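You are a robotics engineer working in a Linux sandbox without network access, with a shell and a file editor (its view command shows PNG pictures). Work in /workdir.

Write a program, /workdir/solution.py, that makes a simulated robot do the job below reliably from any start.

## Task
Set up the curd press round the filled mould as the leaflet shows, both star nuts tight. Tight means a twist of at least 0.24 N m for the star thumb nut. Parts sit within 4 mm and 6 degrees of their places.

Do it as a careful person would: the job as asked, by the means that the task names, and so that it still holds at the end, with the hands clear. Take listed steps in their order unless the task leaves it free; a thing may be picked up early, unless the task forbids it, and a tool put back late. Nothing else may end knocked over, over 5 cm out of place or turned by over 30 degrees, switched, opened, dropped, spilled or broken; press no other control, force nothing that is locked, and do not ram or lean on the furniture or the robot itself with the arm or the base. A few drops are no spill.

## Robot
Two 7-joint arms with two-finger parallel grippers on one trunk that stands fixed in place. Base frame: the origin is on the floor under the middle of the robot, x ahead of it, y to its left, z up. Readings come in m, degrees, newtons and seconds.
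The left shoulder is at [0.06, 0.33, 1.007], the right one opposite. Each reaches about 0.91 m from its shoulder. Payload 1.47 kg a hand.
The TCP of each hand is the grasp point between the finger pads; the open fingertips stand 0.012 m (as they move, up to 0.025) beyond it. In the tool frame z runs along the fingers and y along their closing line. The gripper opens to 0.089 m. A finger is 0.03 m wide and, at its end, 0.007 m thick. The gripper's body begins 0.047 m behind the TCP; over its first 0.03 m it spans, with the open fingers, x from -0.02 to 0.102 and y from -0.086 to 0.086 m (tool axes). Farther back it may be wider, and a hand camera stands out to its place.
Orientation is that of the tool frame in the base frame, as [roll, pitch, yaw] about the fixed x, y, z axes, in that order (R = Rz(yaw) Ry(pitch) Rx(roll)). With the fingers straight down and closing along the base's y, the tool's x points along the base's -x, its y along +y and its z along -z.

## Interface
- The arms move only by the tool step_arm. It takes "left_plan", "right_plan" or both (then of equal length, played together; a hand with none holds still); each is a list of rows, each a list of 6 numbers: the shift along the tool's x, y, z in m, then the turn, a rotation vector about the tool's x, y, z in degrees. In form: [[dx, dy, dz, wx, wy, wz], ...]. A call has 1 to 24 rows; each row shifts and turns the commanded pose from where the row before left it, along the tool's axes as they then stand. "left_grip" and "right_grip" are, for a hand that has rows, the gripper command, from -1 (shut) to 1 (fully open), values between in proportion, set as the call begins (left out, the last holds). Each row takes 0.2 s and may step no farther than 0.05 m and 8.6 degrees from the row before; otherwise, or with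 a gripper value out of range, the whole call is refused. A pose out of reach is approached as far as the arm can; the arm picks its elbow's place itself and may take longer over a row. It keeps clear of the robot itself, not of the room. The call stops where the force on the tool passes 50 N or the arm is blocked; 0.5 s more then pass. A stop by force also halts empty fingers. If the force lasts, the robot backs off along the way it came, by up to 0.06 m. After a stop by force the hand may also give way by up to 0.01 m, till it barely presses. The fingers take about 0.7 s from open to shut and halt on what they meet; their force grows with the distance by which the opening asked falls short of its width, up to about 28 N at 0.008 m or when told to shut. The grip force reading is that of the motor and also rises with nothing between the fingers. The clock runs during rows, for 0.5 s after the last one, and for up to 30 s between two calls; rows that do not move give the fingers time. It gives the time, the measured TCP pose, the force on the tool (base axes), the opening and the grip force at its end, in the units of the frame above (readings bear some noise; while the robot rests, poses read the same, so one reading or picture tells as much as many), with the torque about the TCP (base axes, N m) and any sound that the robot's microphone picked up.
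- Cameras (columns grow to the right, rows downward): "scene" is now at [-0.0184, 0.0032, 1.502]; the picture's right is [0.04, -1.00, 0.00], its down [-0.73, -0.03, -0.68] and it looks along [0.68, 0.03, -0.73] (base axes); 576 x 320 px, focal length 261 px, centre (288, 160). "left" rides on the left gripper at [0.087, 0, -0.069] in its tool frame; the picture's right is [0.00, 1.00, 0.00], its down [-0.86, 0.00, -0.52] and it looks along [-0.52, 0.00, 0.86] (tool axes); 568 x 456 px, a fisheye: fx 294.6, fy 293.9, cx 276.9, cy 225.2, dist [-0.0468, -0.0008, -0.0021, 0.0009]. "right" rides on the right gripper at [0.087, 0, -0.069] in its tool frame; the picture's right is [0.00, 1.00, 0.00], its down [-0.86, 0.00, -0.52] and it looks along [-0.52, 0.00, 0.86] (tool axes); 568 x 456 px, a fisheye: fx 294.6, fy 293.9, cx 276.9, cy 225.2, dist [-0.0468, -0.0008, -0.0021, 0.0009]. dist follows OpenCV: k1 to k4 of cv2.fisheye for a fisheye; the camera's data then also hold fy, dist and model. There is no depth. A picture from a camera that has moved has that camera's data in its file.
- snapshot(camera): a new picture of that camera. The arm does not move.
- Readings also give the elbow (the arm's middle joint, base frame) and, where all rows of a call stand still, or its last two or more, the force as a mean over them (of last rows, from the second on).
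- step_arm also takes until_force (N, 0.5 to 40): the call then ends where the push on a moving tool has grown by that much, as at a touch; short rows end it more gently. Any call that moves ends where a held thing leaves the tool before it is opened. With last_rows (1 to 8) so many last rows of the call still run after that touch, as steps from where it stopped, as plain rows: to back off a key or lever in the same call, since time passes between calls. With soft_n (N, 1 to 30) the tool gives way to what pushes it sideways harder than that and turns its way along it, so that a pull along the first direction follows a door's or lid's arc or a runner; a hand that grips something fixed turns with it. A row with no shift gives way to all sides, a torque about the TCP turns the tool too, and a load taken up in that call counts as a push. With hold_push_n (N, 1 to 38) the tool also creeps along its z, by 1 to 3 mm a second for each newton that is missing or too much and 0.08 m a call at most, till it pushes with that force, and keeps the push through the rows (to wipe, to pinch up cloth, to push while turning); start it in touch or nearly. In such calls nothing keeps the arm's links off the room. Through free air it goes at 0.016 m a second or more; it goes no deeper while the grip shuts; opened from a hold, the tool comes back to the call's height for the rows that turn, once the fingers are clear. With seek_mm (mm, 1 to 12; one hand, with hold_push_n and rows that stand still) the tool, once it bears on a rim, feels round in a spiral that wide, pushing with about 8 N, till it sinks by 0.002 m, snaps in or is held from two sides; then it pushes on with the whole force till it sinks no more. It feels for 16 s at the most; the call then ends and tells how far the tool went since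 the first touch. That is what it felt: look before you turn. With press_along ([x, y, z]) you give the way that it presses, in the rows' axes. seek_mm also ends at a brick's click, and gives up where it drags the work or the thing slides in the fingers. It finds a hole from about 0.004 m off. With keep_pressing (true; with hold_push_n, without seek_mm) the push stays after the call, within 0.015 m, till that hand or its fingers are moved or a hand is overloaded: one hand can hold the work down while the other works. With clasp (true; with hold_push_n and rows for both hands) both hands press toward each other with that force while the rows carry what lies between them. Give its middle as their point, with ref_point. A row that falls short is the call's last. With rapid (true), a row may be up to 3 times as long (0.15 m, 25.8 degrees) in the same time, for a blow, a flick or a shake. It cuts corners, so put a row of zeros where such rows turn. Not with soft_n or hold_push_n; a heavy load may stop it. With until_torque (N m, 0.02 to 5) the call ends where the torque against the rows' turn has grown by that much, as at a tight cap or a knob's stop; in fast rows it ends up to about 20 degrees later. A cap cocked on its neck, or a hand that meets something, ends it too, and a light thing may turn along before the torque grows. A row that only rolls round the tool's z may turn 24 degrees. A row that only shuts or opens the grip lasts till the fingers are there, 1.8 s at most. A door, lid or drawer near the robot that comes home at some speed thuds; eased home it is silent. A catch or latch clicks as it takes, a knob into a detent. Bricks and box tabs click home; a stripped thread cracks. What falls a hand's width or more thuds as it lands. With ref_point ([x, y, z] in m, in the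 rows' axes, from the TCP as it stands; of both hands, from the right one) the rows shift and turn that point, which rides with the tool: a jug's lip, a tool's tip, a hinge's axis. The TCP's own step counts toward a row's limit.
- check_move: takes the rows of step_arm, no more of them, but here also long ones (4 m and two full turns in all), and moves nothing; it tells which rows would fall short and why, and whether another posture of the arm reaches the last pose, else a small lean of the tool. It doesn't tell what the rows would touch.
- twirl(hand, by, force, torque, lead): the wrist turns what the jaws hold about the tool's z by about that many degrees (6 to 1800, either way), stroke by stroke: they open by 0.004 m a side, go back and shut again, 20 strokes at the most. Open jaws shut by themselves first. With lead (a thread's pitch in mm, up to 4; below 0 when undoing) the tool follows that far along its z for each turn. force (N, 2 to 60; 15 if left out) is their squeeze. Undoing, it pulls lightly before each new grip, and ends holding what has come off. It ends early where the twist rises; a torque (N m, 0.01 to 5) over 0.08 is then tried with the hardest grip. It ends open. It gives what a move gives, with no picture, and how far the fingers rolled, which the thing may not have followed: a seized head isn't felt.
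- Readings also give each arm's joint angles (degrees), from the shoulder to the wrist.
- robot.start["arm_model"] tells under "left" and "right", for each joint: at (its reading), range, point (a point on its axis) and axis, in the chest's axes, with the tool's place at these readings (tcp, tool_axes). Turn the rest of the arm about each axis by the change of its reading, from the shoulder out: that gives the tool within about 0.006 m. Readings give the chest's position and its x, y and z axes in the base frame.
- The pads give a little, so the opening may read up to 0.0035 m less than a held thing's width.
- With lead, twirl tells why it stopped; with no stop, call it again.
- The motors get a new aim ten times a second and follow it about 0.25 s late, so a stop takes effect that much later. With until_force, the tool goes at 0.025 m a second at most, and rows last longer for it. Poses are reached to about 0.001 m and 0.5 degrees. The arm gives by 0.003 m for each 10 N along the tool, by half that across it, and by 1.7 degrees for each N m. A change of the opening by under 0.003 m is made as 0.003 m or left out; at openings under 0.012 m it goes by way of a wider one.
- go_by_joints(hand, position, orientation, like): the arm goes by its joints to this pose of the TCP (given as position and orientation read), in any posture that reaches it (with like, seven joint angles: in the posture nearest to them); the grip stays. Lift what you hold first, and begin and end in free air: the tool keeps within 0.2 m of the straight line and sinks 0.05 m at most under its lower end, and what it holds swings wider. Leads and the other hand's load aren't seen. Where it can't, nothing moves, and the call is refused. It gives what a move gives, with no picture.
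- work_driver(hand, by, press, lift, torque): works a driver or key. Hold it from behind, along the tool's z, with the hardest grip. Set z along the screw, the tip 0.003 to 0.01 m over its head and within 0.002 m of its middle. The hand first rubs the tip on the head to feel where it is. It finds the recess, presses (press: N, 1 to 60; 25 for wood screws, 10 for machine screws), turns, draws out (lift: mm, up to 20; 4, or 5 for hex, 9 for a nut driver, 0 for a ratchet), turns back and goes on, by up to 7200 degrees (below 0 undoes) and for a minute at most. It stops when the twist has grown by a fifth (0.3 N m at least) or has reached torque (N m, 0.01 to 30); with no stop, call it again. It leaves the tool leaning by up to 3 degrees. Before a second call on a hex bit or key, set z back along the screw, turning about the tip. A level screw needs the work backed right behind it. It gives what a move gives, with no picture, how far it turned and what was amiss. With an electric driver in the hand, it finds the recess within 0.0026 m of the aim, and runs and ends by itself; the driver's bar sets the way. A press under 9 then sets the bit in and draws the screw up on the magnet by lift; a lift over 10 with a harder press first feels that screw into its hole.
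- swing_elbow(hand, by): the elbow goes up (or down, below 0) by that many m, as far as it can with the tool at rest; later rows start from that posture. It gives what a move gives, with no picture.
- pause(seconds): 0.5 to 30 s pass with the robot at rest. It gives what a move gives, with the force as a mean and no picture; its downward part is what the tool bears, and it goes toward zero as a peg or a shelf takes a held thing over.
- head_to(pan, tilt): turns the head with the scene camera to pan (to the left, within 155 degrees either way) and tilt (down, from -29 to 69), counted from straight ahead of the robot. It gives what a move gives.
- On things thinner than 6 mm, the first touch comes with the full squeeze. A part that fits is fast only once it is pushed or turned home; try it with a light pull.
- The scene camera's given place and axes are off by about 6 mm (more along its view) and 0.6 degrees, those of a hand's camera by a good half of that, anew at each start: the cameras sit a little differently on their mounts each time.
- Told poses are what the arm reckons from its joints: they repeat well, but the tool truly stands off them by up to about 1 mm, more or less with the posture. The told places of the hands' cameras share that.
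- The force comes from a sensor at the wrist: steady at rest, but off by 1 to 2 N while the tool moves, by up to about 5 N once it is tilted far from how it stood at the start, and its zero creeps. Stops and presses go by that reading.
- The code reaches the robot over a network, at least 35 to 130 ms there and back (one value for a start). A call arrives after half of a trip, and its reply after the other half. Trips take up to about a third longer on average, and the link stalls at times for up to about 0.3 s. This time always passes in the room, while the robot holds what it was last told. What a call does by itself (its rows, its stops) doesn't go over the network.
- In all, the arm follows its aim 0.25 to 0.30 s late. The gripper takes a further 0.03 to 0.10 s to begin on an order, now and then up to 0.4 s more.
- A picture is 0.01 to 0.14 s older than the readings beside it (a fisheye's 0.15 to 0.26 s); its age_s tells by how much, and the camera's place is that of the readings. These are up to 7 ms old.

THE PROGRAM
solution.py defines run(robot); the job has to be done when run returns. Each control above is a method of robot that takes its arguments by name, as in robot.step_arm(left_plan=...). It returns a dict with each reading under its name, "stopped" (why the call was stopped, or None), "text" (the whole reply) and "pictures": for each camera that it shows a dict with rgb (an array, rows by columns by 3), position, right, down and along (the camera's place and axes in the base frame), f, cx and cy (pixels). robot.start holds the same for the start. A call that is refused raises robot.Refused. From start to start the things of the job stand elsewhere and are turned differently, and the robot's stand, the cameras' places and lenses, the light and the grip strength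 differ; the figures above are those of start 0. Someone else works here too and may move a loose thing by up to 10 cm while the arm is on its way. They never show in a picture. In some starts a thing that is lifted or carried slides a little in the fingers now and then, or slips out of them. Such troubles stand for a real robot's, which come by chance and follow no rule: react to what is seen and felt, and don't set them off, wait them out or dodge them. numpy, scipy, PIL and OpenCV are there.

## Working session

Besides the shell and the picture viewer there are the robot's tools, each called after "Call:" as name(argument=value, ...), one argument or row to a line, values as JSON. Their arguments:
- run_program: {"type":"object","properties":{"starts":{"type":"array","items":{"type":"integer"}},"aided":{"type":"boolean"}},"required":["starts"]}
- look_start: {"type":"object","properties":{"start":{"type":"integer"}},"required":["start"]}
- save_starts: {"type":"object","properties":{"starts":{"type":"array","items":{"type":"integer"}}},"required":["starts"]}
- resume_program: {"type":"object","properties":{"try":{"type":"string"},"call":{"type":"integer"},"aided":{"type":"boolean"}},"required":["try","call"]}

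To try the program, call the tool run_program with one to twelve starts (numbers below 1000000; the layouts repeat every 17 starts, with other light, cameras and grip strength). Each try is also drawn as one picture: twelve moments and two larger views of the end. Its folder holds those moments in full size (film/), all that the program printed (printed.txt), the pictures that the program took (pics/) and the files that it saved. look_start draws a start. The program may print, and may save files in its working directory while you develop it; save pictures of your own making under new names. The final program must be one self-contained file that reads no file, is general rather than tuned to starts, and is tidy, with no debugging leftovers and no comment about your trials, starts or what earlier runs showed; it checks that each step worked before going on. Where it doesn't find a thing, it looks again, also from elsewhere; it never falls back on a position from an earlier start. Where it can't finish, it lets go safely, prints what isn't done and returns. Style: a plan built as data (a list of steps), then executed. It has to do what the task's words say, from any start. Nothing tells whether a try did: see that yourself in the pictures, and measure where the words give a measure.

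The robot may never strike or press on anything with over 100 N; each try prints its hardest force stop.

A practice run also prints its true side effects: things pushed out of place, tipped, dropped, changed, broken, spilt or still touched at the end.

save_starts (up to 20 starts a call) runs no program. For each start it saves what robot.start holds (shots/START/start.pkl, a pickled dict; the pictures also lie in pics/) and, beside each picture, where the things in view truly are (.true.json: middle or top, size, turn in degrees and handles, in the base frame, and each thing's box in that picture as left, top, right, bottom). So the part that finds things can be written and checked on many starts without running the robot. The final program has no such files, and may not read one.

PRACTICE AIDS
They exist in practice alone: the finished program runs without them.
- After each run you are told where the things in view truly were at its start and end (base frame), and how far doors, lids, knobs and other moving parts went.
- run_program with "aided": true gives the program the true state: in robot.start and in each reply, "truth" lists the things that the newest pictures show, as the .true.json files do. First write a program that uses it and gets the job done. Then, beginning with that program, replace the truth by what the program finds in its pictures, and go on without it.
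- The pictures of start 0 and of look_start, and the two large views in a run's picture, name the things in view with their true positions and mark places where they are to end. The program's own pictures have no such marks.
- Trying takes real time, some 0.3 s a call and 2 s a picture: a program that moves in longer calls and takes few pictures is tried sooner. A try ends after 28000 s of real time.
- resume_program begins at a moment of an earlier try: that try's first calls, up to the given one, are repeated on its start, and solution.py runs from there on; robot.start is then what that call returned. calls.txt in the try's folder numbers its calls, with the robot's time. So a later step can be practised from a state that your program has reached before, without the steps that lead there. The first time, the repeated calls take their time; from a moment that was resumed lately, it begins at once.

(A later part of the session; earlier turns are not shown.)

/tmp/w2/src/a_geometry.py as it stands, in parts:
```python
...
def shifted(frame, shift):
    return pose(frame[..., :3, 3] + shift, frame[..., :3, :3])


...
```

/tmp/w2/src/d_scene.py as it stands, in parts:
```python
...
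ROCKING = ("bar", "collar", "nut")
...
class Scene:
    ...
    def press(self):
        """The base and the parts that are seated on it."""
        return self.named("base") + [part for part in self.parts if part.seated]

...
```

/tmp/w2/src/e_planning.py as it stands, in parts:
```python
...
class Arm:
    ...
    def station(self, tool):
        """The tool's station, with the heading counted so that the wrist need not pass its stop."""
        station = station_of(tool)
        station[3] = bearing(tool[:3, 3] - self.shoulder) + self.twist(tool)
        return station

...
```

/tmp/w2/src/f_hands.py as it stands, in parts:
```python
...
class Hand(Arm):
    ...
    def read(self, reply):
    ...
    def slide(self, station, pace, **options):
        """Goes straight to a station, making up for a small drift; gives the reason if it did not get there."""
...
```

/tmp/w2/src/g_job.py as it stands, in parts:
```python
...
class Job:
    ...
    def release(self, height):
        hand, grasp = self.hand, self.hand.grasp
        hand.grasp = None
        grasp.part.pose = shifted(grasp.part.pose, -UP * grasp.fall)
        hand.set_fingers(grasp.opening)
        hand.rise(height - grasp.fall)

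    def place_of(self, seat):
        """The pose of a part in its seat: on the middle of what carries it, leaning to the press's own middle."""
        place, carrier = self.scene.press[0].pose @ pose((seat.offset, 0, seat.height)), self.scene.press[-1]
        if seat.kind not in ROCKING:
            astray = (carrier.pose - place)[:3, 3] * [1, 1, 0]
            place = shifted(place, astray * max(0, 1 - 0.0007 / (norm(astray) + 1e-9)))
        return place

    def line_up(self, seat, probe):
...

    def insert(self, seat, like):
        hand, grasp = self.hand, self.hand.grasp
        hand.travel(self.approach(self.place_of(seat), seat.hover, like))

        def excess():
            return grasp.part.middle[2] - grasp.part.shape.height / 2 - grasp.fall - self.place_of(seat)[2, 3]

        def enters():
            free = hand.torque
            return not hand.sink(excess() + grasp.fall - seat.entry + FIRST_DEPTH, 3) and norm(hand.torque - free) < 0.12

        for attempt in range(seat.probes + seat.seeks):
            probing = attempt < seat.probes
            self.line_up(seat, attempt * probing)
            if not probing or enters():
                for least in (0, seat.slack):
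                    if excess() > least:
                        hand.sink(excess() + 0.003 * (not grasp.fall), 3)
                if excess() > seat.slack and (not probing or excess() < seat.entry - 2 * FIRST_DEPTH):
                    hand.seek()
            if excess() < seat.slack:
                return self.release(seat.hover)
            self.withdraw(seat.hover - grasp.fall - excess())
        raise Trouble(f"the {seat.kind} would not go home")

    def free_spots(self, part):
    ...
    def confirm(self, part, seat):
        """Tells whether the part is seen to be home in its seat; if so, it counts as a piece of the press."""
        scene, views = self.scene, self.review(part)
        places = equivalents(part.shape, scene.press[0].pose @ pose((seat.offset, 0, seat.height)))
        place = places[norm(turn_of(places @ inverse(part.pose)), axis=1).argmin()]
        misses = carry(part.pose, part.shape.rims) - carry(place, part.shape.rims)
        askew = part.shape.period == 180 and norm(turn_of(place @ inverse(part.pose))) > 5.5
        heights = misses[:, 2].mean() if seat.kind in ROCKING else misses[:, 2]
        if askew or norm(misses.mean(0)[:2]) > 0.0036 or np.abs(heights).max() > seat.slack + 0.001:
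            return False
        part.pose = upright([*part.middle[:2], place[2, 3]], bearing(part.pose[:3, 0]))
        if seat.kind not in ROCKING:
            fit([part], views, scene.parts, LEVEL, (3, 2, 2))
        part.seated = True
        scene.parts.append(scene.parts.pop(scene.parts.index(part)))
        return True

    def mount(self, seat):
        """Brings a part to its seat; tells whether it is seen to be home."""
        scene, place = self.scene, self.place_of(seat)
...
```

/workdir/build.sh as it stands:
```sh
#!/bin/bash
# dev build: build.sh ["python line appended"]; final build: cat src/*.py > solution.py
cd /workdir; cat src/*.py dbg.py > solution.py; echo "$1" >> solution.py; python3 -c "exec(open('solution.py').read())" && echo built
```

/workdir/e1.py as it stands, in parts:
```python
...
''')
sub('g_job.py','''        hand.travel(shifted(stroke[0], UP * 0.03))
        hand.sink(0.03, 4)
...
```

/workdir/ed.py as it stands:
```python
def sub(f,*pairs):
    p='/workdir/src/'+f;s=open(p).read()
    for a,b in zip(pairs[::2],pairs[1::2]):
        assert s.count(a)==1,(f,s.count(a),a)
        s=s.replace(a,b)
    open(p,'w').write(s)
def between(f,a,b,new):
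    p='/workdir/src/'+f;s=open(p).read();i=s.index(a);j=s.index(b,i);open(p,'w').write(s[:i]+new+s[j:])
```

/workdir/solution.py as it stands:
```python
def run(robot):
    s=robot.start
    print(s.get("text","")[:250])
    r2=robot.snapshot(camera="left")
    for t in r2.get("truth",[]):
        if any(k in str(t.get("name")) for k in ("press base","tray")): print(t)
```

View /workdir/v/a.png

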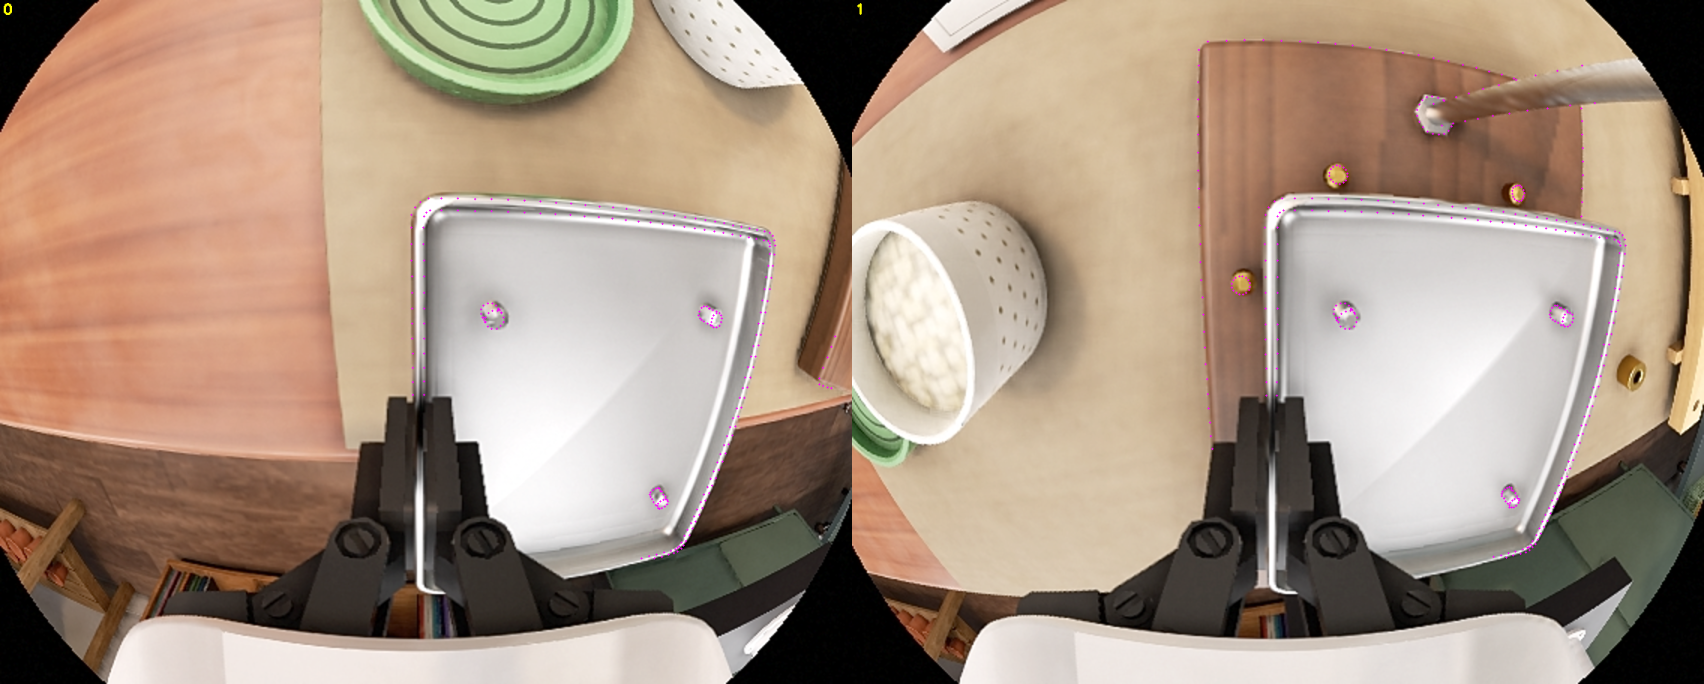

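Call:
resume_program(
  try="027_start213",
  call=70,
  aided=true,
)

```text
start 213: the program ran to its end; ended at 114 s after 1 calls; force stops 0; side effects: cp tray is still touched; picture: runs/032_start213/film.png
truly, at the start (base frame, m): press base middle [0.67, -0.081, 0.854], turned -14.0 degrees; whey tray middle [0.575, 0.183, 0.769], turned -1.0 degrees; draining stand middle [0.728, 0.21, 0.772], turned 5.0 degrees; cheese mould middle [0.75, 0.098, 0.793], turned -90.0 degrees; follower disc middle [0.72, -0.405, 0.778], turned -90.0 degrees; pressure block middle [0.671, -0.554, 0.771], turned 172.0 degrees; cross bar middle [0.665, -0.328, 0.782], turned 0.0 degrees; brass collar middle [0.61, -0.247, 0.768], turned -105.0 degrees; brass collar middle [0.55, -0.392, 0.768], turned 2.0 degrees; star thumb nut middle [0.597, -0.456, 0.77], turned 117.0 degrees; star thumb nut middle [0.744, -0.481, 0.77], turned -152.0 degrees
truly, at the end (base frame, m): press base middle [0.67, -0.081, 0.854], turned -14.0 degrees; whey tray middle [0.671, -0.082, 0.799], turned -13.0 degrees; draining stand middle [0.728, 0.21, 0.772], turned 5.0 degrees; cheese mould middle [0.75, 0.098, 0.793], turned -90.0 degrees; follower disc middle [0.72, -0.405, 0.778], turned -90.0 degrees; pressure block middle [0.671, -0.554, 0.771], turned 172.0 degrees; cross bar middle [0.665, -0.328, 0.782], turned 0.0 degrees; brass collar middle [0.61, -0.247, 0.768], turned -105.0 degrees; brass collar middle [0.55, -0.392, 0.768], turned 2.0 degrees; star thumb nut middle [0.597, -0.456, 0.77], turned 117.0 degrees; star thumb nut middle [0.744, -0.481, 0.77], turned -152.0 degrees; dairy board middle [0.7, -0.12, 0.761], turned -90.0 degrees; curd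 press leaflet middle [0.975, -0.12, 0.883], turned -90.0 degrees; pickling jar middle [0.778, -0.2, 0.458], turned -90.0 degrees
truly, parts that move: cherry stoner plunger slides from 0 (shut) to 34 (open) mm: -0 at the start, -0 to -0 on the way, -0 at the end
time: 113.8
left_position: [0.683, -0.0221, 0.8225]
left_orientation: [175.2, -10.2, -12.6]
left_force: [-0.7, 0.2, 0.6]
left_wrist_torque: [0.12, 0.04, -0.03]
left_opening: 0.003
left_grasp_force: 19.1
left_joint angles: [4.8, 57.8, 40.7, 68.2, -38.
{'name': 'press base', 'centre': [0.67, -0.081, 0.854], 'size': [0.25, 0.16, 0.186], 'yaw': -14.0, 'tilt': 0, 'foot_top_z': [0.761, 0.947]}
{'name': 'whey tray', 'centre': [0.671, -0.082, 0.799], 'size': [0.14, 0.12, 0.016], 'yaw': -13.0, 'tilt': 1, 'foot_top_z': [0.789, 0.808]}
```

```bash
cd /workdir && python - <<'E'
from ed import *
sub('g_job.py','''            if excess() < seat.slack:
                return self.release(seat.hover)
''','''            if excess() < seat.slack:
                if probing and seat.kind not in ROCKING:
                    self.centre()
                return self.release(seat.hover)
''')
sub('g_job.py','''    def insert(self, seat, like):
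''','''    def centre(self):
        """Slides the held part, with what it sits in, to the middle of the press."""
        hand = self.hand
        shift = (self.scene.press[0].middle - hand.grasp.part.middle) * [1, 1, 0]
        hand.slide(hand.station(shifted(hand.aim, shift)), FEELING_PACE / 4, until_force=4)

    def insert(self, seat, like):
''')
sub('g_job.py','''        if seat.kind not in ROCKING:
            fit([part], views, scene.parts, LEVEL, (3, 2, 2))
        part.seated = True
        scene.parts.append(scene.parts.pop(scene.parts.index(part)))
''','''        part.seated = True
        scene.parts.append(scene.parts.pop(scene.parts.index(part)))
        if seat.kind not in ROCKING:
            for piece in scene.press[1:][-2:]:
                fit([piece], views, scene.parts, LEVEL, (3, 2, 2))
''')
E
grep -n -A6 "def press" src/d_scene.py; ./build.sh
```

```text
72:    def press(self):
73-        """The base and the parts that are seated on it."""
74-        return self.named("base") + [part for part in self.parts if part.seated]
75-
76-    @property
77-    def loose(self):
78-        return self.besides(*self.named("board"), *self.press)
built
```

Call:
run_program(
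  starts=[213,220,214,105,301,302,303,304,305,308,312,316],
  aided=true,
)

```text
start 213: the program ran to its end; ended at 1379 s after 878 calls; force stops 0; side effects: none; picture: runs/033_start213/film.png
truly, at the start (base frame, m): press base middle [0.67, -0.081, 0.854], turned -14.0 degrees; whey tray middle [0.575, 0.183, 0.769], turned -1.0 degrees; draining stand middle [0.728, 0.21, 0.772], turned 5.0 degrees; cheese mould middle [0.75, 0.098, 0.793], turned -90.0 degrees; follower disc middle [0.72, -0.405, 0.778], turned -90.0 degrees; pressure block middle [0.671, -0.554, 0.771], turned 172.0 degrees; cross bar middle [0.665, -0.328, 0.782], turned 0.0 degrees; brass collar middle [0.61, -0.247, 0.768], turned -105.0 degrees; brass collar middle [0.55, -0.392, 0.768], turned 2.0 degrees; star thumb nut middle [0.597, -0.456, 0.77], turned 117.0 degrees; star thumb nut middle [0.744, -0.481, 0.77], turned -152.0 degrees
truly, at the end (base frame, m): press base middle [0.669, -0.085, 0.854], turned -16.0 degrees; whey tray middle [0.669, -0.085, 0.797], turned -16.0 degrees; draining stand middle [0.668, -0.085, 0.803], turned -47.0 degrees; cheese mould middle [0.667, -0.086, 0.833], turned -106.0 degrees; follower disc middle [0.667, -0.085, 0.86], turned -63.0 degrees; cross bar middle [0.669, -0.085, 0.904], turned -16.0 degrees; brass collar middle [0.572, -0.058, 0.92], turned -91.0 degrees; brass collar middle [0.765, -0.112, 0.92], turned 38.0 degrees; star thumb nut middle [0.573, -0.058, 0.936], turned 49.0 degrees; star thumb nut middle [0.765, -0.113, 0.936], turned 61.0 degrees
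truly, parts that move: cherry stoner plunger slides from 0 (shut) to 34 (open) mm: -0 at the start, -0 to -0 on the way, -0 at the end; nutcracker lever turns from -95 (shut) to 0 (open) degrees: -95 at the start, -95 to -95 on the way, -95 at the end
Trying again: the stand slipped out of the fingers.
The press is set up and both nuts are tight.

start 220: the program ran to its end; ended at 1383 s after 807 calls; force stops 0; side effects: none; picture: runs/033_start220/film.png
truly, at the start (base frame, m): press base middle [0.733, -0.1, 0.854], turned -90.0 degrees; whey tray middle [0.605, 0.125, 0.769], turned -90.0 degrees; draining stand middle [0.717, 0.231, 0.772], turned -1.0 degrees; cheese mould middle [0.709, 0.082, 0.793], turned 93.0 degrees; follower disc middle [0.72, -0.405, 0.778], turned -90.0 degrees; pressure block middle [0.714, -0.492, 0.782], turned -40.0 degrees; cross bar middle [0.665, -0.328, 0.782], turned 0.0 degrees; brass collar middle [0.551, -0.497, 0.768], turned -130.0 degrees; brass collar middle [0.612, -0.259, 0.768], turned -125.0 degrees; star thumb nut middle [0.778, -0.462, 0.77], turned 173.0 degrees; star thumb nut middle [0.568, -0.434, 0.77], turned 73.0 degrees
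truly, at the end (base frame, m): press base middle [0.73, -0.1, 0.854], turned -90.0 degrees; whey tray middle [0.729, -0.101, 0.797], turned -90.0 degrees; draining stand middle [0.73, -0.099, 0.803], turned -54.0 degrees; cheese mould middle [0.731, -0.1, 0.833], turned 73.0 degrees; follower disc middle [0.73, -0.1, 0.86], turned -60.0 degrees; pressure block middle [0.731, -0.1, 0.874], turned -10.0 degrees; cross bar middle [0.73, -0.1, 0.904], turned -90.0 degrees; brass collar middle [0.731, 0.0, 0.92], turned -109.0 degrees; star thumb nut middle [0.729, -0.2, 0.936], turned 27.0 degrees; star thumb nut middle [0.731, 0.0, 0.936], turned 49.0 degrees
truly, parts that move: cherry stoner plunger slides from 0 (shut) to 34 (open) mm: -0 at the start, -0 to -0 on the way, -0 at the end; nutcracker lever turns from -95 (shut) to 0 (open) degrees: -95 at the start, -95 to -95 on the way, -95 at the end
The press is set up and both nuts are tight.

start 214: the program ran to its end; ended at 1701 s after 1050 calls; force stops 0; side effects: none; picture: runs/033_start214/film.png
truly, at the start (base frame, m): press base middle [0.733, 0.0, 0.854], turned -90.0 degrees; whey tray middle [0.591, 0.252, 0.769], turned 91.0 degrees; draining stand middle [0.563, 0.103, 0.772], turned 7.0 degrees; cheese mould middle [0.723, 0.304, 0.793], turned -29.0 degrees; follower disc middle [0.72, -0.305, 0.778], turned -90.0 degrees; pressure block middle [0.602, -0.39, 0.782], turned -1.0 degrees; cross bar middle [0.665, -0.228, 0.782], turned 0.0 degrees; brass collar middle [0.551, -0.106, 0.768], turned -80.0 degrees; brass collar middle [0.582, -0.171, 0.768], turned 163.0 degrees; star thumb nut middle [0.769, -0.381, 0.77], turned 60.0 degrees; star thumb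 nut middle [0.594, -0.311, 0.77], turned 172.0 degrees
truly, at the end (base frame, m): press base middle [0.729, 0.001, 0.854], turned -89.0 degrees; whey tray middle [0.73, 0.001, 0.797], turned 91.0 degrees; draining stand middle [0.73, 0.0, 0.803], turned 2.0 degrees; cheese mould middle [0.73, 0.001, 0.833], turned -49.0 degrees; follower disc middle [0.729, 0.001, 0.86], turned -69.0 degrees; pressure block middle [0.729, 0.002, 0.874], turned 10.0 degrees; cross bar middle [0.73, 0.002, 0.904], turned -89.0 degrees; brass collar middle [0.731, -0.099, 0.92], turned 171.0 degrees; star thumb nut middle [0.73, -0.099, 0.936], turned -82.0 degrees; star thumb nut middle [0.728, 0.101, 0.936], turned 110.0 degrees
truly, parts that move: nutcracker lever turns from -95 (shut) to 0 (open) degrees: -95 at the start, -95 to -95 on the way, -95 at the end; cherry stoner plunger slides from 0 (shut) to 34 (open) mm: -0 at the start, -0 to -0 on the way, -0 at the end
Trying again: the tray slipped out of the fingers.
Trying again: the fingers did not get a good hold of the collar.
Trying again: the nut slipped out of the fingers.
The press is set up and both nuts are tight.

start 105: the program ran to its end; ended at 1396 s after 861 calls; force stops 0; side effects: none; picture: runs/033_start105/film.png
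truly, at the start (base frame, m): press base middle [0.719, -0.045, 0.854], turned -114.0 degrees; whey tray middle [0.597, 0.343, 0.769], turned 2.0 degrees; draining stand middle [0.774, 0.381, 0.771], turned -12.0 degrees; cheese mould middle [0.678, 0.169, 0.793], turned -1.0 degrees; follower disc middle [0.72, -0.305, 0.778], turned -90.0 degrees; pressure block middle [0.606, -0.431, 0.777], turned 144.0 degrees; cross bar middle [0.665, -0.228, 0.782], turned 0.0 degrees; brass collar middle [0.545, -0.164, 0.768], turned -98.0 degrees; brass collar middle [0.545, -0.311, 0.768], turned -134.0 degrees; star thumb nut middle [0.63, -0.3, 0.77], turned -90.0 degrees; star thumb nut middle [0.741, -0.395, 0.77], turned 28.0 degrees
truly, at the end (base frame, m): press base middle [0.72, -0.045, 0.854], turned -112.0 degrees; whey tray middle [0.719, -0.044, 0.797], turned -112.0 degrees; draining stand middle [0.719, -0.045, 0.803], turned -59.0 degrees; cheese mould middle [0.719, -0.045, 0.833], turned -14.0 degrees; follower disc middle [0.72, -0.045, 0.86], turned -62.0 degrees; pressure block middle [0.72, -0.045, 0.874], turned -141.0 degrees; cross bar middle [0.72, -0.045, 0.904], turned 68.0 degrees; star thumb nut middle [0.758, 0.047, 0.936], turned -97.0 degrees; star thumb nut middle [0.682, -0.138, 0.936], turned -144.0 degrees
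The press is set up and both nuts are tight.

start 301: the program ran to its end; ended at 1444 s after 820 calls; force stops 0; side effects: none; picture: runs/033_start301/film.png
truly, at the start (base frame, m): press base middle [0.617, -0.061, 0.854], turned -97.0 degrees; whey tray middle [0.605, 0.225, 0.769], turned -90.0 degrees; draining stand middle [0.73, 0.385, 0.77], turned 176.0 degrees; cheese mould middle [0.717, 0.144, 0.793], turned 27.0 degrees; follower disc middle [0.72, -0.305, 0.778], turned -90.0 degrees; pressure block middle [0.734, -0.395, 0.782], turned 118.0 degrees; cross bar middle [0.665, -0.228, 0.782], turned 0.0 degrees; brass collar middle [0.564, -0.428, 0.759], turned 179.0 degrees; brass collar middle [0.564, -0.37, 0.768], turned -91.0 degrees; star thumb nut middle [0.63, -0.3, 0.77], turned -90.0 degrees; star thumb nut middle [0.591, -0.358, 0.77], turned -177.0 degrees; dairy board middle [0.7, -0.02, 0.761], turned -90.0 degrees
truly, at the end (base frame, m): press base middle [0.62, -0.06, 0.854], turned -98.0 degrees; whey tray middle [0.619, -0.06, 0.797], turned -98.0 degrees; draining stand middle [0.62, -0.06, 0.803], turned 99.0 degrees; cheese mould middle [0.619, -0.06, 0.833], turned 10.0 degrees; follower disc middle [0.619, -0.06, 0.86], turned -68.0 degrees; pressure block middle [0.618, -0.06, 0.874], turned 150.0 degrees; cross bar middle [0.62, -0.06, 0.904], turned 82.0 degrees; brass collar middle [0.606, -0.158, 0.92], turned -149.0 degrees; brass collar middle [0.633, 0.039, 0.92], turned -66.0 degrees; star thumb nut middle [0.633, 0.039, 0.936], turned -118.0 degrees; star thumb nut middle [0.606, -0.159, 0.936], turned 40.0 degrees
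truly, parts that move: nutcracker lever turns from -95 (shut) to 0 (open) degrees: -95 at the start, -95 to -95 on the way, -95 at the end
Trying again: the collar slipped out of the fingers.
The press is set up and both nuts are tight.

start 302: the program ran to its end; ended at 1242 s after 773 calls; force stops 0; side effects: none; picture: runs/033_start302/film.png
truly, at the start (base frame, m): press base middle [0.666, -0.015, 0.854], turned 141.0 degrees; whey tray middle [0.581, 0.322, 0.769], turned 85.0 degrees; draining stand middle [0.724, 0.351, 0.772], turned 67.0 degrees; cheese mould middle [0.75, 0.198, 0.793], turned -90.0 degrees; follower disc middle [0.72, -0.305, 0.778], turned -90.0 degrees; pressure block middle [0.772, -0.385, 0.782], turned -80.0 degrees; cross bar middle [0.665, -0.228, 0.782], turned 0.0 degrees; brass collar middle [0.553, -0.276, 0.768], turned 177.0 degrees; brass collar middle [0.556, -0.341, 0.768], turned -123.0 degrees; star thumb nut middle [0.783, -0.315, 0.77], turned -72.0 degrees; star thumb nut middle [0.654, -0.395, 0.77], turned -74.0 degrees; dairy board middle [0.7, -0.02, 0.761], turned -90.0 degrees
truly, at the end (base frame, m): press base middle [0.662, -0.019, 0.854], turned 142.0 degrees; whey tray middle [0.661, -0.019, 0.797], turned -38.0 degrees; draining stand middle [0.662, -0.02, 0.803], turned 47.0 degrees; cheese mould middle [0.662, -0.019, 0.833], turned -108.0 degrees; follower disc middle [0.661, -0.019, 0.86], turned -68.0 degrees; pressure block middle [0.661, -0.019, 0.874], turned -49.0 degrees; cross bar middle [0.663, -0.019, 0.904], turned -38.0 degrees; brass collar middle [0.584, 0.043, 0.92], turned -127.0 degrees; brass collar middle [0.74, -0.081, 0.92], turned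 -73.0 degrees; star thumb nut middle [0.74, -0.081, 0.936], turned 145.0 degrees; star thumb nut middle [0.584, 0.043, 0.936], turned -139.0 degrees
truly, parts that move: nutcracker lever turns from -95 (shut) to 0 (open) degrees: -95 at the start, -95 to -95 on the way, -95 at the end
The press is set up and both nuts are tight.

start 303: the program ran to its end; ended at 1401 s after 827 calls; force stops 0; side effects: none; picture: runs/033_start303/film.png
truly, at the start (base frame, m): press base middle [0.637, 0.033, 0.854], turned -175.0 degrees; whey tray middle [0.605, 0.275, 0.769], turned -90.0 degrees; draining stand middle [0.728, 0.42, 0.772], turned 141.0 degrees; cheese mould middle [0.718, 0.239, 0.793], turned 165.0 degrees; follower disc middle [0.72, -0.255, 0.778], turned -90.0 degrees; pressure block middle [0.72, -0.363, 0.782], turned 16.0 degrees; cross bar middle [0.665, -0.178, 0.782], turned 0.0 degrees; brass collar middle [0.587, -0.116, 0.768], turned -82.0 degrees; brass collar middle [0.722, -0.13, 0.768], turned -104.0 degrees; star thumb nut middle [0.63, -0.25, 0.77], turned -90.0 degrees; star thumb nut middle [0.648, -0.364, 0.77], turned 145.0 degrees
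truly, at the end (base frame, m): press base middle [0.637, 0.033, 0.854], turned -176.0 degrees; whey tray middle [0.637, 0.032, 0.797], turned -176.0 degrees; draining stand middle [0.638, 0.032, 0.803], turned 105.0 degrees; cheese mould middle [0.638, 0.033, 0.833], turned 150.0 degrees; follower disc middle [0.638, 0.033, 0.86], turned -66.0 degrees; pressure block middle [0.638, 0.034, 0.874], turned 50.0 degrees; cross bar middle [0.638, 0.033, 0.904], turned 5.0 degrees; star thumb nut middle [0.737, 0.041, 0.936], turned -169.0 degrees; star thumb nut middle [0.538, 0.025, 0.936], turned 31.0 degrees
Trying again: the bar slipped out of the fingers.
The press is set up and both nuts are tight.

start 304: the program ran to its end; ended at 1352 s after 795 calls; force stops 0; side effects: none; picture: runs/033_start304/film.png
truly, at the start (base frame, m): press base middle [0.685, -0.006, 0.854], turned 94.0 degrees; whey tray middle [0.605, 0.225, 0.769], turned -90.0 degrees; draining stand middle [0.668, 0.382, 0.771], turned 97.0 degrees; cheese mould middle [0.716, 0.212, 0.793], turned -68.0 degrees; follower disc middle [0.72, -0.305, 0.778], turned -90.0 degrees; pressure block middle [0.753, -0.394, 0.782], turned 23.0 degrees; cross bar middle [0.665, -0.228, 0.782], turned 0.0 degrees; brass collar middle [0.544, -0.409, 0.768], turned 59.0 degrees; brass collar middle [0.615, -0.186, 0.768], turned 150.0 degrees; star thumb nut middle [0.625, -0.335, 0.77], turned -180.0 degrees; star thumb nut middle [0.642, -0.4, 0.77], turned -13.0 degrees; dairy board middle [0.7, -0.02, 0.761], turned -90.0 degrees
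truly, at the end (base frame, m): press base middle [0.685, -0.003, 0.854], turned 92.0 degrees; whey tray middle [0.685, -0.002, 0.797], turned -88.0 degrees; draining stand middle [0.686, -0.003, 0.803], turned 58.0 degrees; cheese mould middle [0.686, -0.003, 0.833], turned -86.0 degrees; follower disc middle [0.685, -0.003, 0.86], turned -68.0 degrees; pressure block middle [0.685, -0.002, 0.874], turned 54.0 degrees; cross bar middle [0.686, -0.002, 0.904], turned -88.0 degrees; brass collar middle [0.69, -0.103, 0.92], turned 93.0 degrees; brass collar middle [0.681, 0.098, 0.92], turned 143.0 degrees; star thumb nut middle [0.681, 0.097, 0.936], turned 104.0 degrees; star thumb nut middle [0.69, -0.103, 0.936], turned -156.0 degrees
truly, parts that move: nutcracker lever turns from -95 (shut) to 0 (open) degrees: -95 at the start, -95 to -95 on the way, -95 at the end
Trying again: the right hand was stopped: the arm fell short.
The press is set up and both nuts are tight.

start 305: the program ran to its end; ended at 1307 s after 805 calls; force stops 0; side effects: none; picture: runs/033_start305/film.png
truly, at the start (base frame, m): press base middle [0.733, -0.1, 0.854], turned -90.0 degrees; whey tray middle [0.605, 0.125, 0.769], turned -90.0 degrees; draining stand middle [0.717, 0.231, 0.772], turned -1.0 degrees; cheese mould middle [0.709, 0.082, 0.793], turned 93.0 degrees; follower disc middle [0.72, -0.405, 0.778], turned -90.0 degrees; pressure block middle [0.714, -0.492, 0.782], turned -40.0 degrees; cross bar middle [0.665, -0.328, 0.782], turned 0.0 degrees; brass collar middle [0.551, -0.497, 0.768], turned -129.0 degrees; brass collar middle [0.612, -0.259, 0.768], turned -125.0 degrees; star thumb nut middle [0.778, -0.462, 0.77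], turned 173.0 degrees; star thumb nut middle [0.568, -0.434, 0.77], turned 73.0 degrees; dairy board middle [0.7, -0.12, 0.761], turned -90.0 degrees
truly, at the end (base frame, m): press base middle [0.73, -0.1, 0.854], turned -90.0 degrees; whey tray middle [0.73, -0.1, 0.797], turned -90.0 degrees; draining stand middle [0.729, -0.097, 0.803], turned -52.0 degrees; cheese mould middle [0.73, -0.099, 0.833], turned 73.0 degrees; follower disc middle [0.73, -0.099, 0.86], turned -60.0 degrees; pressure block middle [0.73, -0.1, 0.874], turned -10.0 degrees; cross bar middle [0.73, -0.099, 0.904], turned -90.0 degrees; brass collar middle [0.73, 0.001, 0.92], turned -109.0 degrees; star thumb nut middle [0.73, -0.2, 0.936], turned 34.0 degrees; star thumb nut middle [0.73, 0.0, 0.936], turned 45.0 degrees
truly, parts that move: cherry stoner plunger slides from 0 (shut) to 34 (open) mm: -0 at the start, -0 to -0 on the way, -0 at the end; nutcracker lever turns from -95 (shut) to 0 (open) degrees: -95 at the start, -95 to -95 on the way, -95 at the end
The press is set up and both nuts are tight.

start 308: the program ran to its end; ended at 1513 s after 928 calls; force stops 0; side effects: none; picture: runs/033_start308/film.png
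truly, at the start (base frame, m): press base middle [0.685, -0.022, 0.854], turned -179.0 degrees; whey tray middle [0.605, 0.225, 0.769], turned -90.0 degrees; draining stand middle [0.711, 0.379, 0.771], turned 48.0 degrees; cheese mould middle [0.75, 0.198, 0.793], turned -90.0 degrees; follower disc middle [0.72, -0.305, 0.778], turned -90.0 degrees; pressure block middle [0.734, -0.388, 0.782], turned -24.0 degrees; cross bar middle [0.665, -0.228, 0.782], turned 0.0 degrees; brass collar middle [0.549, -0.045, 0.768], turned -102.0 degrees; brass collar middle [0.557, -0.15, 0.768], turned 147.0 degrees; star thumb nut middle [0.595, -0.355, 0.77], turned 169.0 degrees; star thumb nut middle [0.607, -0.426, 0.761], turned 32.0 degrees
truly, at the end (base frame, m): press base middle [0.686, -0.02, 0.854], turned -178.0 degrees; whey tray middle [0.686, -0.021, 0.797], turned -178.0 degrees; draining stand middle [0.686, -0.02, 0.803], turned 29.0 degrees; cheese mould middle [0.685, -0.021, 0.833], turned -109.0 degrees; follower disc middle [0.685, -0.022, 0.86], turned -69.0 degrees; cross bar middle [0.686, -0.02, 0.904], turned 2.0 degrees; star thumb nut middle [0.786, -0.018, 0.936], turned 107.0 degrees; star thumb nut middle [0.586, -0.023, 0.936], turned -96.0 degrees
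truly, parts that move: nutcracker lever turns from -95 (shut) to 0 (open) degrees: -95 at the start, -95 to -95 on the way, -95 at the end
Trying again: the press is no longer where it was.
The press is set up and both nuts are tight.

start 312: the program ran to its end; ended at 1299 s after 846 calls; force stops 0; side effects: none; picture: runs/033_start312/film.png
truly, at the start (base frame, m): press base middle [0.672, 0.036, 0.854], turned 17.0 degrees; whey tray middle [0.605, 0.275, 0.769], turned -90.0 degrees; draining stand middle [0.735, 0.37, 0.772], turned -90.0 degrees; cheese mould middle [0.729, 0.222, 0.793], turned 45.0 degrees; follower disc middle [0.72, -0.255, 0.778], turned -90.0 degrees; pressure block middle [0.781, -0.345, 0.782], turned -158.0 degrees; cross bar middle [0.665, -0.178, 0.782], turned 0.0 degrees; brass collar middle [0.541, -0.364, 0.768], turned 85.0 degrees; brass collar middle [0.565, -0.32, 0.768], turned -90.0 degrees; star thumb nut middle [0.679, -0.342, 0.77], turned -51.0 degrees; star thumb nut middle [0.62, -0.377, 0.761], turned -22.0 degrees; dairy board middle [0.7, 0.03, 0.761], turned -90.0 degrees
truly, at the end (base frame, m): press base middle [0.672, 0.036, 0.854], turned 17.0 degrees; whey tray middle [0.672, 0.037, 0.797], turned -164.0 degrees; draining stand middle [0.671, 0.036, 0.803], turned -123.0 degrees; cheese mould middle [0.671, 0.036, 0.833], turned 31.0 degrees; follower disc middle [0.671, 0.036, 0.86], turned -65.0 degrees; pressure block middle [0.672, 0.036, 0.874], turned -122.0 degrees; cross bar middle [0.672, 0.036, 0.904], turned 16.0 degrees; star thumb nut middle [0.767, 0.064, 0.936], turned -56.0 degrees; star thumb nut middle [0.576, 0.007, 0.936], turned 110.0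 degrees
truly, parts that move: nutcracker lever turns from -95 (shut) to 0 (open) degrees: -95 at the start, -95 to -95 on the way, -95 at the end
The press is set up and both nuts are tight.

start 316: the program ran to its end; ended at 1576 s after 912 calls; force stops 0; side effects: none; picture: runs/033_start316/film.png
truly, at the start (base frame, m): press base middle [0.733, 0.0, 0.854], turned -90.0 degrees; whey tray middle [0.591, 0.252, 0.769], turned 91.0 degrees; draining stand middle [0.563, 0.103, 0.772], turned 7.0 degrees; cheese mould middle [0.723, 0.304, 0.793], turned -29.0 degrees; follower disc middle [0.72, -0.305, 0.778], turned -90.0 degrees; pressure block middle [0.602, -0.39, 0.782], turned -1.0 degrees; cross bar middle [0.665, -0.228, 0.782], turned 0.0 degrees; brass collar middle [0.551, -0.106, 0.768], turned -80.0 degrees; brass collar middle [0.582, -0.171, 0.768], turned 163.0 degrees; star thumb nut middle [0.769, -0.381, 0.77], turned 60.0 degrees; star thumb nut middle [0.594, -0.311, 0.77], turned 172.0 degrees
truly, at the end (base frame, m): press base middle [0.73, -0.001, 0.854], turned -91.0 degrees; whey tray middle [0.73, 0.0, 0.797], turned 89.0 degrees; draining stand middle [0.73, -0.001, 0.803], turned -16.0 degrees; cheese mould middle [0.729, -0.001, 0.833], turned -53.0 degrees; follower disc middle [0.729, -0.001, 0.86], turned -71.0 degrees; pressure block middle [0.73, 0.0, 0.874], turned 8.0 degrees; cross bar middle [0.731, -0.001, 0.904], turned -90.0 degrees; brass collar middle [0.729, -0.101, 0.92], turned -61.0 degrees; star thumb nut middle [0.729, -0.101, 0.936], turned -87.0 degrees; star thumb nut middle [0.732, 0.099, 0.936], turned 105.0 degrees
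truly, parts that move: nutcracker lever turns from -95 (shut) to 0 (open) degrees: -95 at the start, -95 to -95 on the way, -95 at the end; cherry stoner plunger slides from 0 (shut) to 34 (open) mm: -0 at the start, -0 to -0 on the way, -0 at the end
Trying again: the stand slipped out of the fingers.
The press is set up and both nuts are tight.
```

```bash
cd /workdir; ./lg 033_start305 "== 2" 45 | cut -c1-190; echo; grep -B12 -A6 TROUBLE runs/033_start304/log.txt | cut -c1-190; echo; grep -B8 -A4 "TROUBLE the fingers did" runs/033_start214/log.txt | cut -c1-190
```

```text
 33 43.8 == 2 put the tray between the base's pins
 46 72.8 examined 3 tray [0.6043 0.1257 0.7686] t0@0 y89.8 [[0.7 -0.7 0.4] t0 y-90.0] like 0.79
 46 72.8 take right [0.546 0.126 0.791 89.783 0. -0.] -> [0.675 -0.098 0.819 89.987 0. -0.] fall 0
 60 101.2 held tray [0.6044 0.1255 0.8108] t2@-12 y89.9 [[0.6 -0.5 2.2] t1 y-90.0] w 0.0028 d [-0.1 0.1 2.4] [1.7 0.4 -0.1] m 0.72
 65 114.3 held tray [0.7333 -0.0973 0.8261] t1@149 y90.0 [[0.7 -0.7 1.9] t1 y-90.0] w 0.0032 d [0.1 -0.1 -0.2] [-0.5 -0.3 -0.1] m 0.74
 68 121.3 stop r [0.6746 -0.0983 0.8193] F [0.6, 0.2, -0.3] T [-0.06, 0.1, 0.0] w 0.0032 force
 69 122.3 release tray [0.7325 -0.0987 0.7953] t0@-76 y90.0 [[1.5 0.7 32.7] t1 y-90.0] rel [-0.2 0.3 28.2]
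 79 134.6 review tray [0.7321 -0.0972 0.7972] t1@-147 y89.8 [[0.9 -2.8 -0.2] t0 y-90.0] rel [0.6 0.3 30.1]
 79 134.6 == 3 put the draining stand in the tray
 95 155.4 examined 3 stand [0.7165 0.2314 0.772] t0@0 [[0.5 -0.4 0.] t0] like 0.86
 95 155.4 take left [0.729 0.186 0.799 19.996 30. -0.] -> [0.706 -0.136 0.829 -29.907 30. -0.] fall 0
 110 187.2 held stand [0.7179 0.2311 0.8157] t1@-74 [[0.1 -1.1 0.3] t0] w 0.006 d [0.7 0.6 0.] [0.5 0. 0.3] m 0.90
 116 204.9 held stand [0.7335 -0.098 0.8328] t0@104 [[0.5 -1. 0.2] t0] w 0.006 d [0.1 0.5 -0.2] [-0.4 0.3 -0.2] m 0.84
 120 213.3 stop l [0.7075 -0.1354 0.8303] F [0.1, 0.8, 0.0] T [-0.19, -0.04, -0.05] w 0.006 force
 121 214.5 release stand [0.7319 -0.0973 0.8044] t0@55 [[2.1 -1.7 28.6] t0] rel [0.3 0.9 34.9]
 131 225.9 review stand [0.7321 -0.097 0.8043] t0@141 [[-0.1 -1. -0.3] t0] rel [0.9 0.3 34.8]
 131 225.9 == 4 put the mould in the stand
 146 243.3 examined 3 mould [0.7085 0.0828 0.7935] t0@0 [[0.5 -0.8 -0.5] t0] like 0.75
 146 243.3 take right [0.71 0.083 0.819 20.004 30. -0.] -> [0.734 -0.097 0.856 -0.245 30. -0.] fall 0
 163 274.9 held mould [0.7075 0.0832 0.8388] t0@-116 [[1.5 -1.2 -0.8] t0] w 0.0844 d [-0.5 -0.1 0.3] [0.1 0.1 0.1] m 0.87
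 168 281.7 held mould [0.7314 -0.0977 0.8587] t0@155 [[0.6 -2.3 0.3] t1] w 0.0844 d [0.4 0.3 1.1] [-0.1 0.7 -0.1] m 0.85
 172 287.8 stop r [0.7346 -0.0967 0.8606] F [0.2, -0.2, -2.4] T [0.01, 0.0, 0.06] w 0.0844 force
 173 288.8 release mould [0.7324 -0.0976 0.834] t0@-71 [[-0.4 -2.4 25.] t1] rel [-0.1 0.4 42.8]
 183 299.9 review mould [0.7325 -0.0978 0.8324] t0@-143 [[0.5 -1.2 0.6] t0] rel [0.1 -0.1 41.2]
 183 299.9 == 5 put the follower on the curd
 197 315.8 examined 3 follower [0.7198 -0.4034 0.778] t0@0 [[0.2 -1.6 0.] t0] like 0.81
 197 315.8 take right [0.719 -0.403 0.801 -9.997 10. -0.] -> [0.732 -0.098 0.882 20.145 10. -0.] fall 0
 212 339.7 held follower [0.7192 -0.4029 0.82] t1@-27 [[0.8 -2.1 2.] t0] w 0.0216 d [-1.4 -0.2 3.] [0.6 -0.6 0.1] m 0.75
 217 348.9 held follower [0.7322 -0.0973 0.8928] t0@-140 [[0.8 -1.7 2.2] t1] w 0.0216 d [0.2 0.2 -0.] [-0.1 0. -0.] m 0.75
 218 353.5 stop r [0.7312 -0.0982 0.8853] F [0.1, -0.3, 0.0] T [0.05, 0.08, 0.02] w 0.0216 force
 218 353.5 release follower [0.7318 -0.0983 0.8592] t0@-130 [[1.2 -0.7 35.8] t1] rel [-0.8 0.7 83.3]
 228 362.4 review follower [0.7319 -0.098 0.8586] t1@85 [[1.1 -2. 2.4] t0] rel [-1. 0.9 82.8]
 228 362.4 == 6 put the block over the follower's knob
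 242 376.7 examined 3 block [0.7137 -0.4903 0.782] t0@0 [[0.3 -1.7 0.] t0] like 0.73
 242 376.7 take right [0.713 -0.49 0.803 -9.997 10. -0.] -> [0.732 -0.098 0.894 20.203 10. -0.] fall 0
 254 395.9 held block [0.7152 -0.4907 0.8271] t1@-14 [[-1.2 -1.3 -0.1] t0] w 0.0416 d [-0.5 0. 0.] [0.3 -1. 0.] m 0.50
 259 403.9 held block [0.7329 -0.0966 0.9075] t0@167 [[0.1 -2.4 0.5] t1] w 0.0416 d [0.2 -0.2 0.3] [0.1 0.2 0.] m 0.59
 263 410.6 stop r [0.7323 -0.0978 0.8963] F [0.3, 0.3, 0.4] T [-0.04, 0.07, -0.01] w 0.0416 force
 263 410.6 release block [0.733 -0.0977 0.8752] t0@167 [[-0. -1.3 32.8] t1] rel [-0.2 -0.4 95.3]
 273 420.2 review block [0.7319 -0.0976 0.8742] t2@157 [[1.1 -2.4 0.8] t0] rel [-0.2 0. 94.3]
 273 420.2 == 7 put the cross bar over the rods
 285 433.0 examined 3 bar [0.6654 -0.3264 0.782] t0@0 y0.1 [[-0.4 -1.6 0.] t0 y0.0] like 0.90
 285 433.0 MAKE WAY
 285 433.0 take right [0.664 -0.326 0.803 0.124 15. -0.] -> [0.681 -0.384 0.791 -90. 15. -0.] fall 0
 299 454.2 held bar [0.6654 -0.326 0.8263] t0@-3 y0.1 [[0.6 -1. 0.7] t0 y0.0] w 0.032 d [-0.2 0.1 -0.1] [0. -0. -0.1] m 0.94

 667 1136.7    turn [ 0.6889 -0.1017  0.9557] [-0.1, -0.8, -0.2] 0.06 0.0367
 671 1142.8  wound False 2160 nut [ 0.6905 -0.1035  0.9356] t1@-19 [true-est [0.5 1.5 8.4] t0]
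 679 1153.2   press True 0.79 [-1.4  0.8  0. ] m 0.71 base [ 0.684  -0.002   0.8538] t0@0 y92.9 [true-est [ 1.  -1.   0.2] t0 y93.0]
 679 1153.2  review nut [0.6789 0.0963 0.9364] t3@64 [true-est [1.1 0.7 0.6] t0] rel [ 98.    0.3 166.7]
 679 1153.2  stroke left 25 [ 0.679  0.096  0.949 82.17   0.    -0.   ]
 690 1181.9    stop l [0.6812 0.0966 0.9485] F [-1.0, 0.0, 1.0] T [-0.19, 0.03, -0.14] w 0.0367 row 24 (left hand): the torque grew by the amount asked
 692 1185.1  wound True 2254 nut [0.6796 0.0946 0.9357] t3@64 [true-est [0.4 2.4 1.3] t0]
 700 1193.9   press True 0.71 [ 1.6 -1.1  0. ] m 0.68 base [ 0.6856 -0.0031  0.8538] t0@0 y92.5 [true-est [0.4 0.1 0.2] t0 y93.0]
 700 1193.9  review nut [ 0.6894 -0.1029  0.9361] t3@-7 [true-est [ 0.6 -0.1 -0.1] t0] rel [-99.8   1.  166.3]
 700 1193.9  stroke right 25 [  0.689  -0.103   0.949 122.698   0.     -0.   ]
 711 1224.6    stop r [ 0.6896 -0.1023  0.9481] F [1.1, 1.2, -0.3] T [0.02, 0.02, -0.22] w 0.0367 row 21 (right hand): the torque grew by the amount asked
 713 1227.4  wound True 2331 nut [ 0.69   -0.1039  0.9355] t3@-7 [true-est [-0.   0.9  0.5] t0]
 716 1231.2 TROUBLE the right hand was stopped: the arm fell short
 717 1235.0 UNFOLD right [86.4, -82.5, -42.0, 109.2, -61.2, 130.5, 29.5]
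 720 1241.6 RESURVEY
 747 1271.9   press True 0.72 [-0.3 -0.7  0. ] m 0.68 base [ 0.6853 -0.0025  0.8538] t0@0 y92.4 [true-est [ 0.7 -0.5  0.2] t0 y93.0]
 755 1283.8   press True 0.74 [0.1 0.  0. ] m 0.71 base [ 0.6854 -0.0025  0.8538] t0@0 y92.4 [true-est [ 0.6 -0.5  0.2] t0 y93.0]
 755 1283.8  review nut [0.6808 0.0969 0.9351] t2@0 [true-est [0.2 0.1 0.9] t0] rel [ 99.5   0.8 165.4]
 755 1283.8  stroke left 25 [ 0.681  0.097  0.948 82.277  0.    -0.   ]

 454  666.5   press True 0.71 [-0.1  0.2  1.2] m 0.69 base [ 0.7331 -0.0009  0.8531] t0@0 y90.0 [true-est [-0.1  0.9  0.9] t0 y-90.0]
 459  672.6    stop l [0.7324 0.0996 0.9751] F [-0.1, 0.2, -0.9] T [0.02, 0.05, 0.03] w 0.0185 row 8 (left hand): force
 460  676.2   release collar [0.7337 0.0996 0.9177] t0@-89 [true-est [ 0.3 -0.6 46.3] t0] rel [100.5  -0.5 150.6]
 470  688.1   press True 0.75 [-0.1  0.3  0. ] m 0.68 base [ 0.733  -0.0006  0.8531] t0@0 y89.7 [true-est [0.  0.6 0.9] t0 y-90.0]
 470  688.1  review collar [0.7333 0.0997 0.9118] t6@119 [true-est [0.7 0.3 2.2] t5] rel [ 99.6  -0.2 144.7]
 470  688.1 == 9 put a collar on the second rod
 488  709.5  examined 3 collar [ 0.5814 -0.1716  0.768 ] t0@0 [true-est [0.6 0.6 0. ] t0] like 0.69
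 488  709.5  take right [ 0.581 -0.173  0.791 60.047 20.    -0.   ] -> [ 0.731 -0.102  0.943 39.721 20.    -0.   ] fall 0.0
 498  727.1 TROUBLE the fingers did not get a good hold of the collar
 501  733.4 UNFOLD right [-24.0, -20.6, -5.3, 116.8, -2.0, 83.8, -28.4]
 504  737.9 RESURVEY
 531  770.5   press True 0.7 [ 0.3 -0.1  0. ] m 0.62 base [ 0.7333 -0.0007  0.8531] t0@0 y89.8 [true-est [-0.3  0.7  0.9] t0 y-90.0]
 531  770.5  found nut [ 0.5939 -0.3106  0.77  ] t0@0 [true-est [ 0.1 -0.4  0. ] t0]
```

```bash
cd /workdir && rm -rf bak/src_033 && cp -r src bak/src_033 && cat src/*.py > solution.py && cp solution.py bak/solution_034.py && python -c "
ns={};exec(open('solution.py').read(),ns);print('run' in ns)" && sed -n 40,149p src/d_scene.py && awk 'length>130' solution.py | wc -l; python -m pyflakes solution.py 2>&1 | head
```

```text
True


def stencils(shape, yaw):
    """What a shape turned by the yaw looks like from above, cell by cell: its patch of colour, and its edges' grain."""
    line = np.arange(-int(shape.radius / CELL) - 4, int(shape.radius / CELL) + 5) * CELL
    local = carry(upright((0, 0, 0), -yaw), lattice(line, line, 0))
    outside = shape.section(local[..., None, :2] - shape.at).min(-1)
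    inside, rim, edge = outside < 0, (outside > 0.003) & (outside < 0.01), np.exp(-(outside / CELL) ** 2)
    doubled, edge = 2 * np.arctan2(*np.gradient(outside)), edge / edge.sum()
    return inside / inside.sum() - 0.6 * rim / rim.sum(), edge * np.cos(doubled), edge * np.sin(doubled)


@dataclass
class Find:
    pose: np.ndarray
    likeness: float
    evidence: float


class Scene:
    """What is known of the parts."""

    def __init__(self):
        self.parts = []

    def named(self, kind):
        return [part for part in self.parts if part.kind == kind]

    def besides(self, *parts):
        return [other for other in self.parts if other not in parts]

    @property
    def press(self):
        """The base and the parts that are seated on it."""
        return self.named("base") + [part for part in self.parts if part.seated]

    @property
    def loose(self):
        return self.besides(*self.named("board"), *self.press)

    @property
    def back(self):
        """The x of the board's far edge, behind which stand the leaflet and other people's things."""
        return min((board.pose[0, 3] + board.shape.half[0, 0] for board in self.named("board")), default=TABLE_XS[-1])

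    def level(self, points, kind=None):
        """The height of the surface, of table, board or press, that a part of that kind would lie on at each point."""
        level = np.full(points.shape[:-1], FLOORS.get(kind, TABLE_TOP))
        for floor in self.named("board") + self.press if kind not in FLOORS else []:
            local, shape = carry(inverse(floor.pose), points), floor.shape
            for prism in np.flatnonzero((shape.half.max(1) > 0.02) & (shape.wall > 0.02)):
                over = shape.section(local[..., :2] - shape.at[prism], prism) < -0.002 * (floor.kind != "board")
                level = np.where(over, np.maximum(level, floor.pose[2, 3] + shape.top[prism]), level)
        return level

    def hovering(self, part):
        """How far the part is above the height at which it would rest."""
        points = carry(part.pose, part.shape.rims)
        return (points[:, 2] - self.level(points, part.kind)).min()

    def resting(self, part):
        """The pose of the part stood upright on what is under it."""
        standing = Part(part.kind, upright(part.middle, bearing(part.pose[:3, 0])))
        return shifted(standing.pose, -UP * self.hovering(standing))

    def bare_board(self):
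        """Points where the board's own colour is to be seen; till it is found, the middle of the table's front."""
        points = lattice(TABLE_XS[::3], TABLE_YS[::3], BOARD_TOP).reshape(-1, 3)
        if self.parts:
            return points[np.abs(self.level(points) - BOARD_TOP) < 0.003]
        return points[(np.abs(points[:, :2] - [0.725, -0.045]) < [0.135, 0.315]).all(1)]

    def hints(self, part, views):
        """Upright poses where the pictures show a patch of the part's colour and outline, the likeliest first."""
        shape = part.shape
        ground = lattice(TABLE_XS, TABLE_YS, 0.0)
        ground[..., 2] = self.level(ground, part.kind)
        points = ground + UP * shape.top[shape.half.prod(1).argmax()]
        layers = weights = 0
        for view in views:
            pixels = view.project(points)
            weight = (sample(view.free, pixels) * (0.25 / norm(points - view.eye, axis=2)) ** 4)[..., None]
            layer = np.dstack([sample(view.colours[shape.colour], pixels), grain_of(sample(view.image, pixels))])
            layers, weights = layers + weight * layer, weights + weight
        layers = cv2.split((layers / (weights + 0.02)).astype(np.float32))
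        yaws = np.arange(0, 180, 4) if shape.period == 180 and part.kind != "board" else [0]
        responses = []
        for yaw in yaws:
            colour, *edges = (cv2.filter2D(layer, -1, stencil, borderType=cv2.BORDER_CONSTANT)
                              for layer, stencil in zip(layers, stencils(shape, yaw)))
            responses.append(colour * (1 + 3 * np.maximum(sum(edges), 0)))
        possible = self.level(ground) > TABLE_TOP if part.kind == "base" else ground[..., 0] < self.back
        best, turns = np.max(responses, 0) * possible, np.argmax(responses, 0)
        while best.max() > 0.12:
            spot = np.unravel_index(best.argmax(), best.shape)
            hint = Part(part.kind, upright(ground[spot], yaws[turns[spot]]))
            yield shifted(hint.pose, -UP * self.hovering(hint) * (not shape.tumbles))
            best[norm((ground - ground[spot])[..., :2], axis=2) < 1.3 * shape.radius] = 0

    def attitudes(self, guess, views, others):
        """The likeliest tilted, lying or overturned poses of a part near a guess."""
        trials = []
        for tilt in range(15, 91 if guess.shape.reversible else 181, 15):
            for way in np.linspace(0, 360, 1 + int(20 * np.sin(np.radians(tilt))), endpoint=False):
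                trial = Part(guess.kind, turned(guess.pose, tilt * toward(way), guess.middle))
                trial.pose = shifted(trial.pose, -UP * self.hovering(trial))
                trials.append((sweep(trial, views, others, 0.005 + guess.shape.bound / 3, spins(trial)[::2], stride=2), trial))
        return [trial for _, trial in sorted(trials, key=lambda find: -find[0])[:12]]

    def refine(self, trial, views, others, reach):
0
python3.13: No module named pyflakes
```

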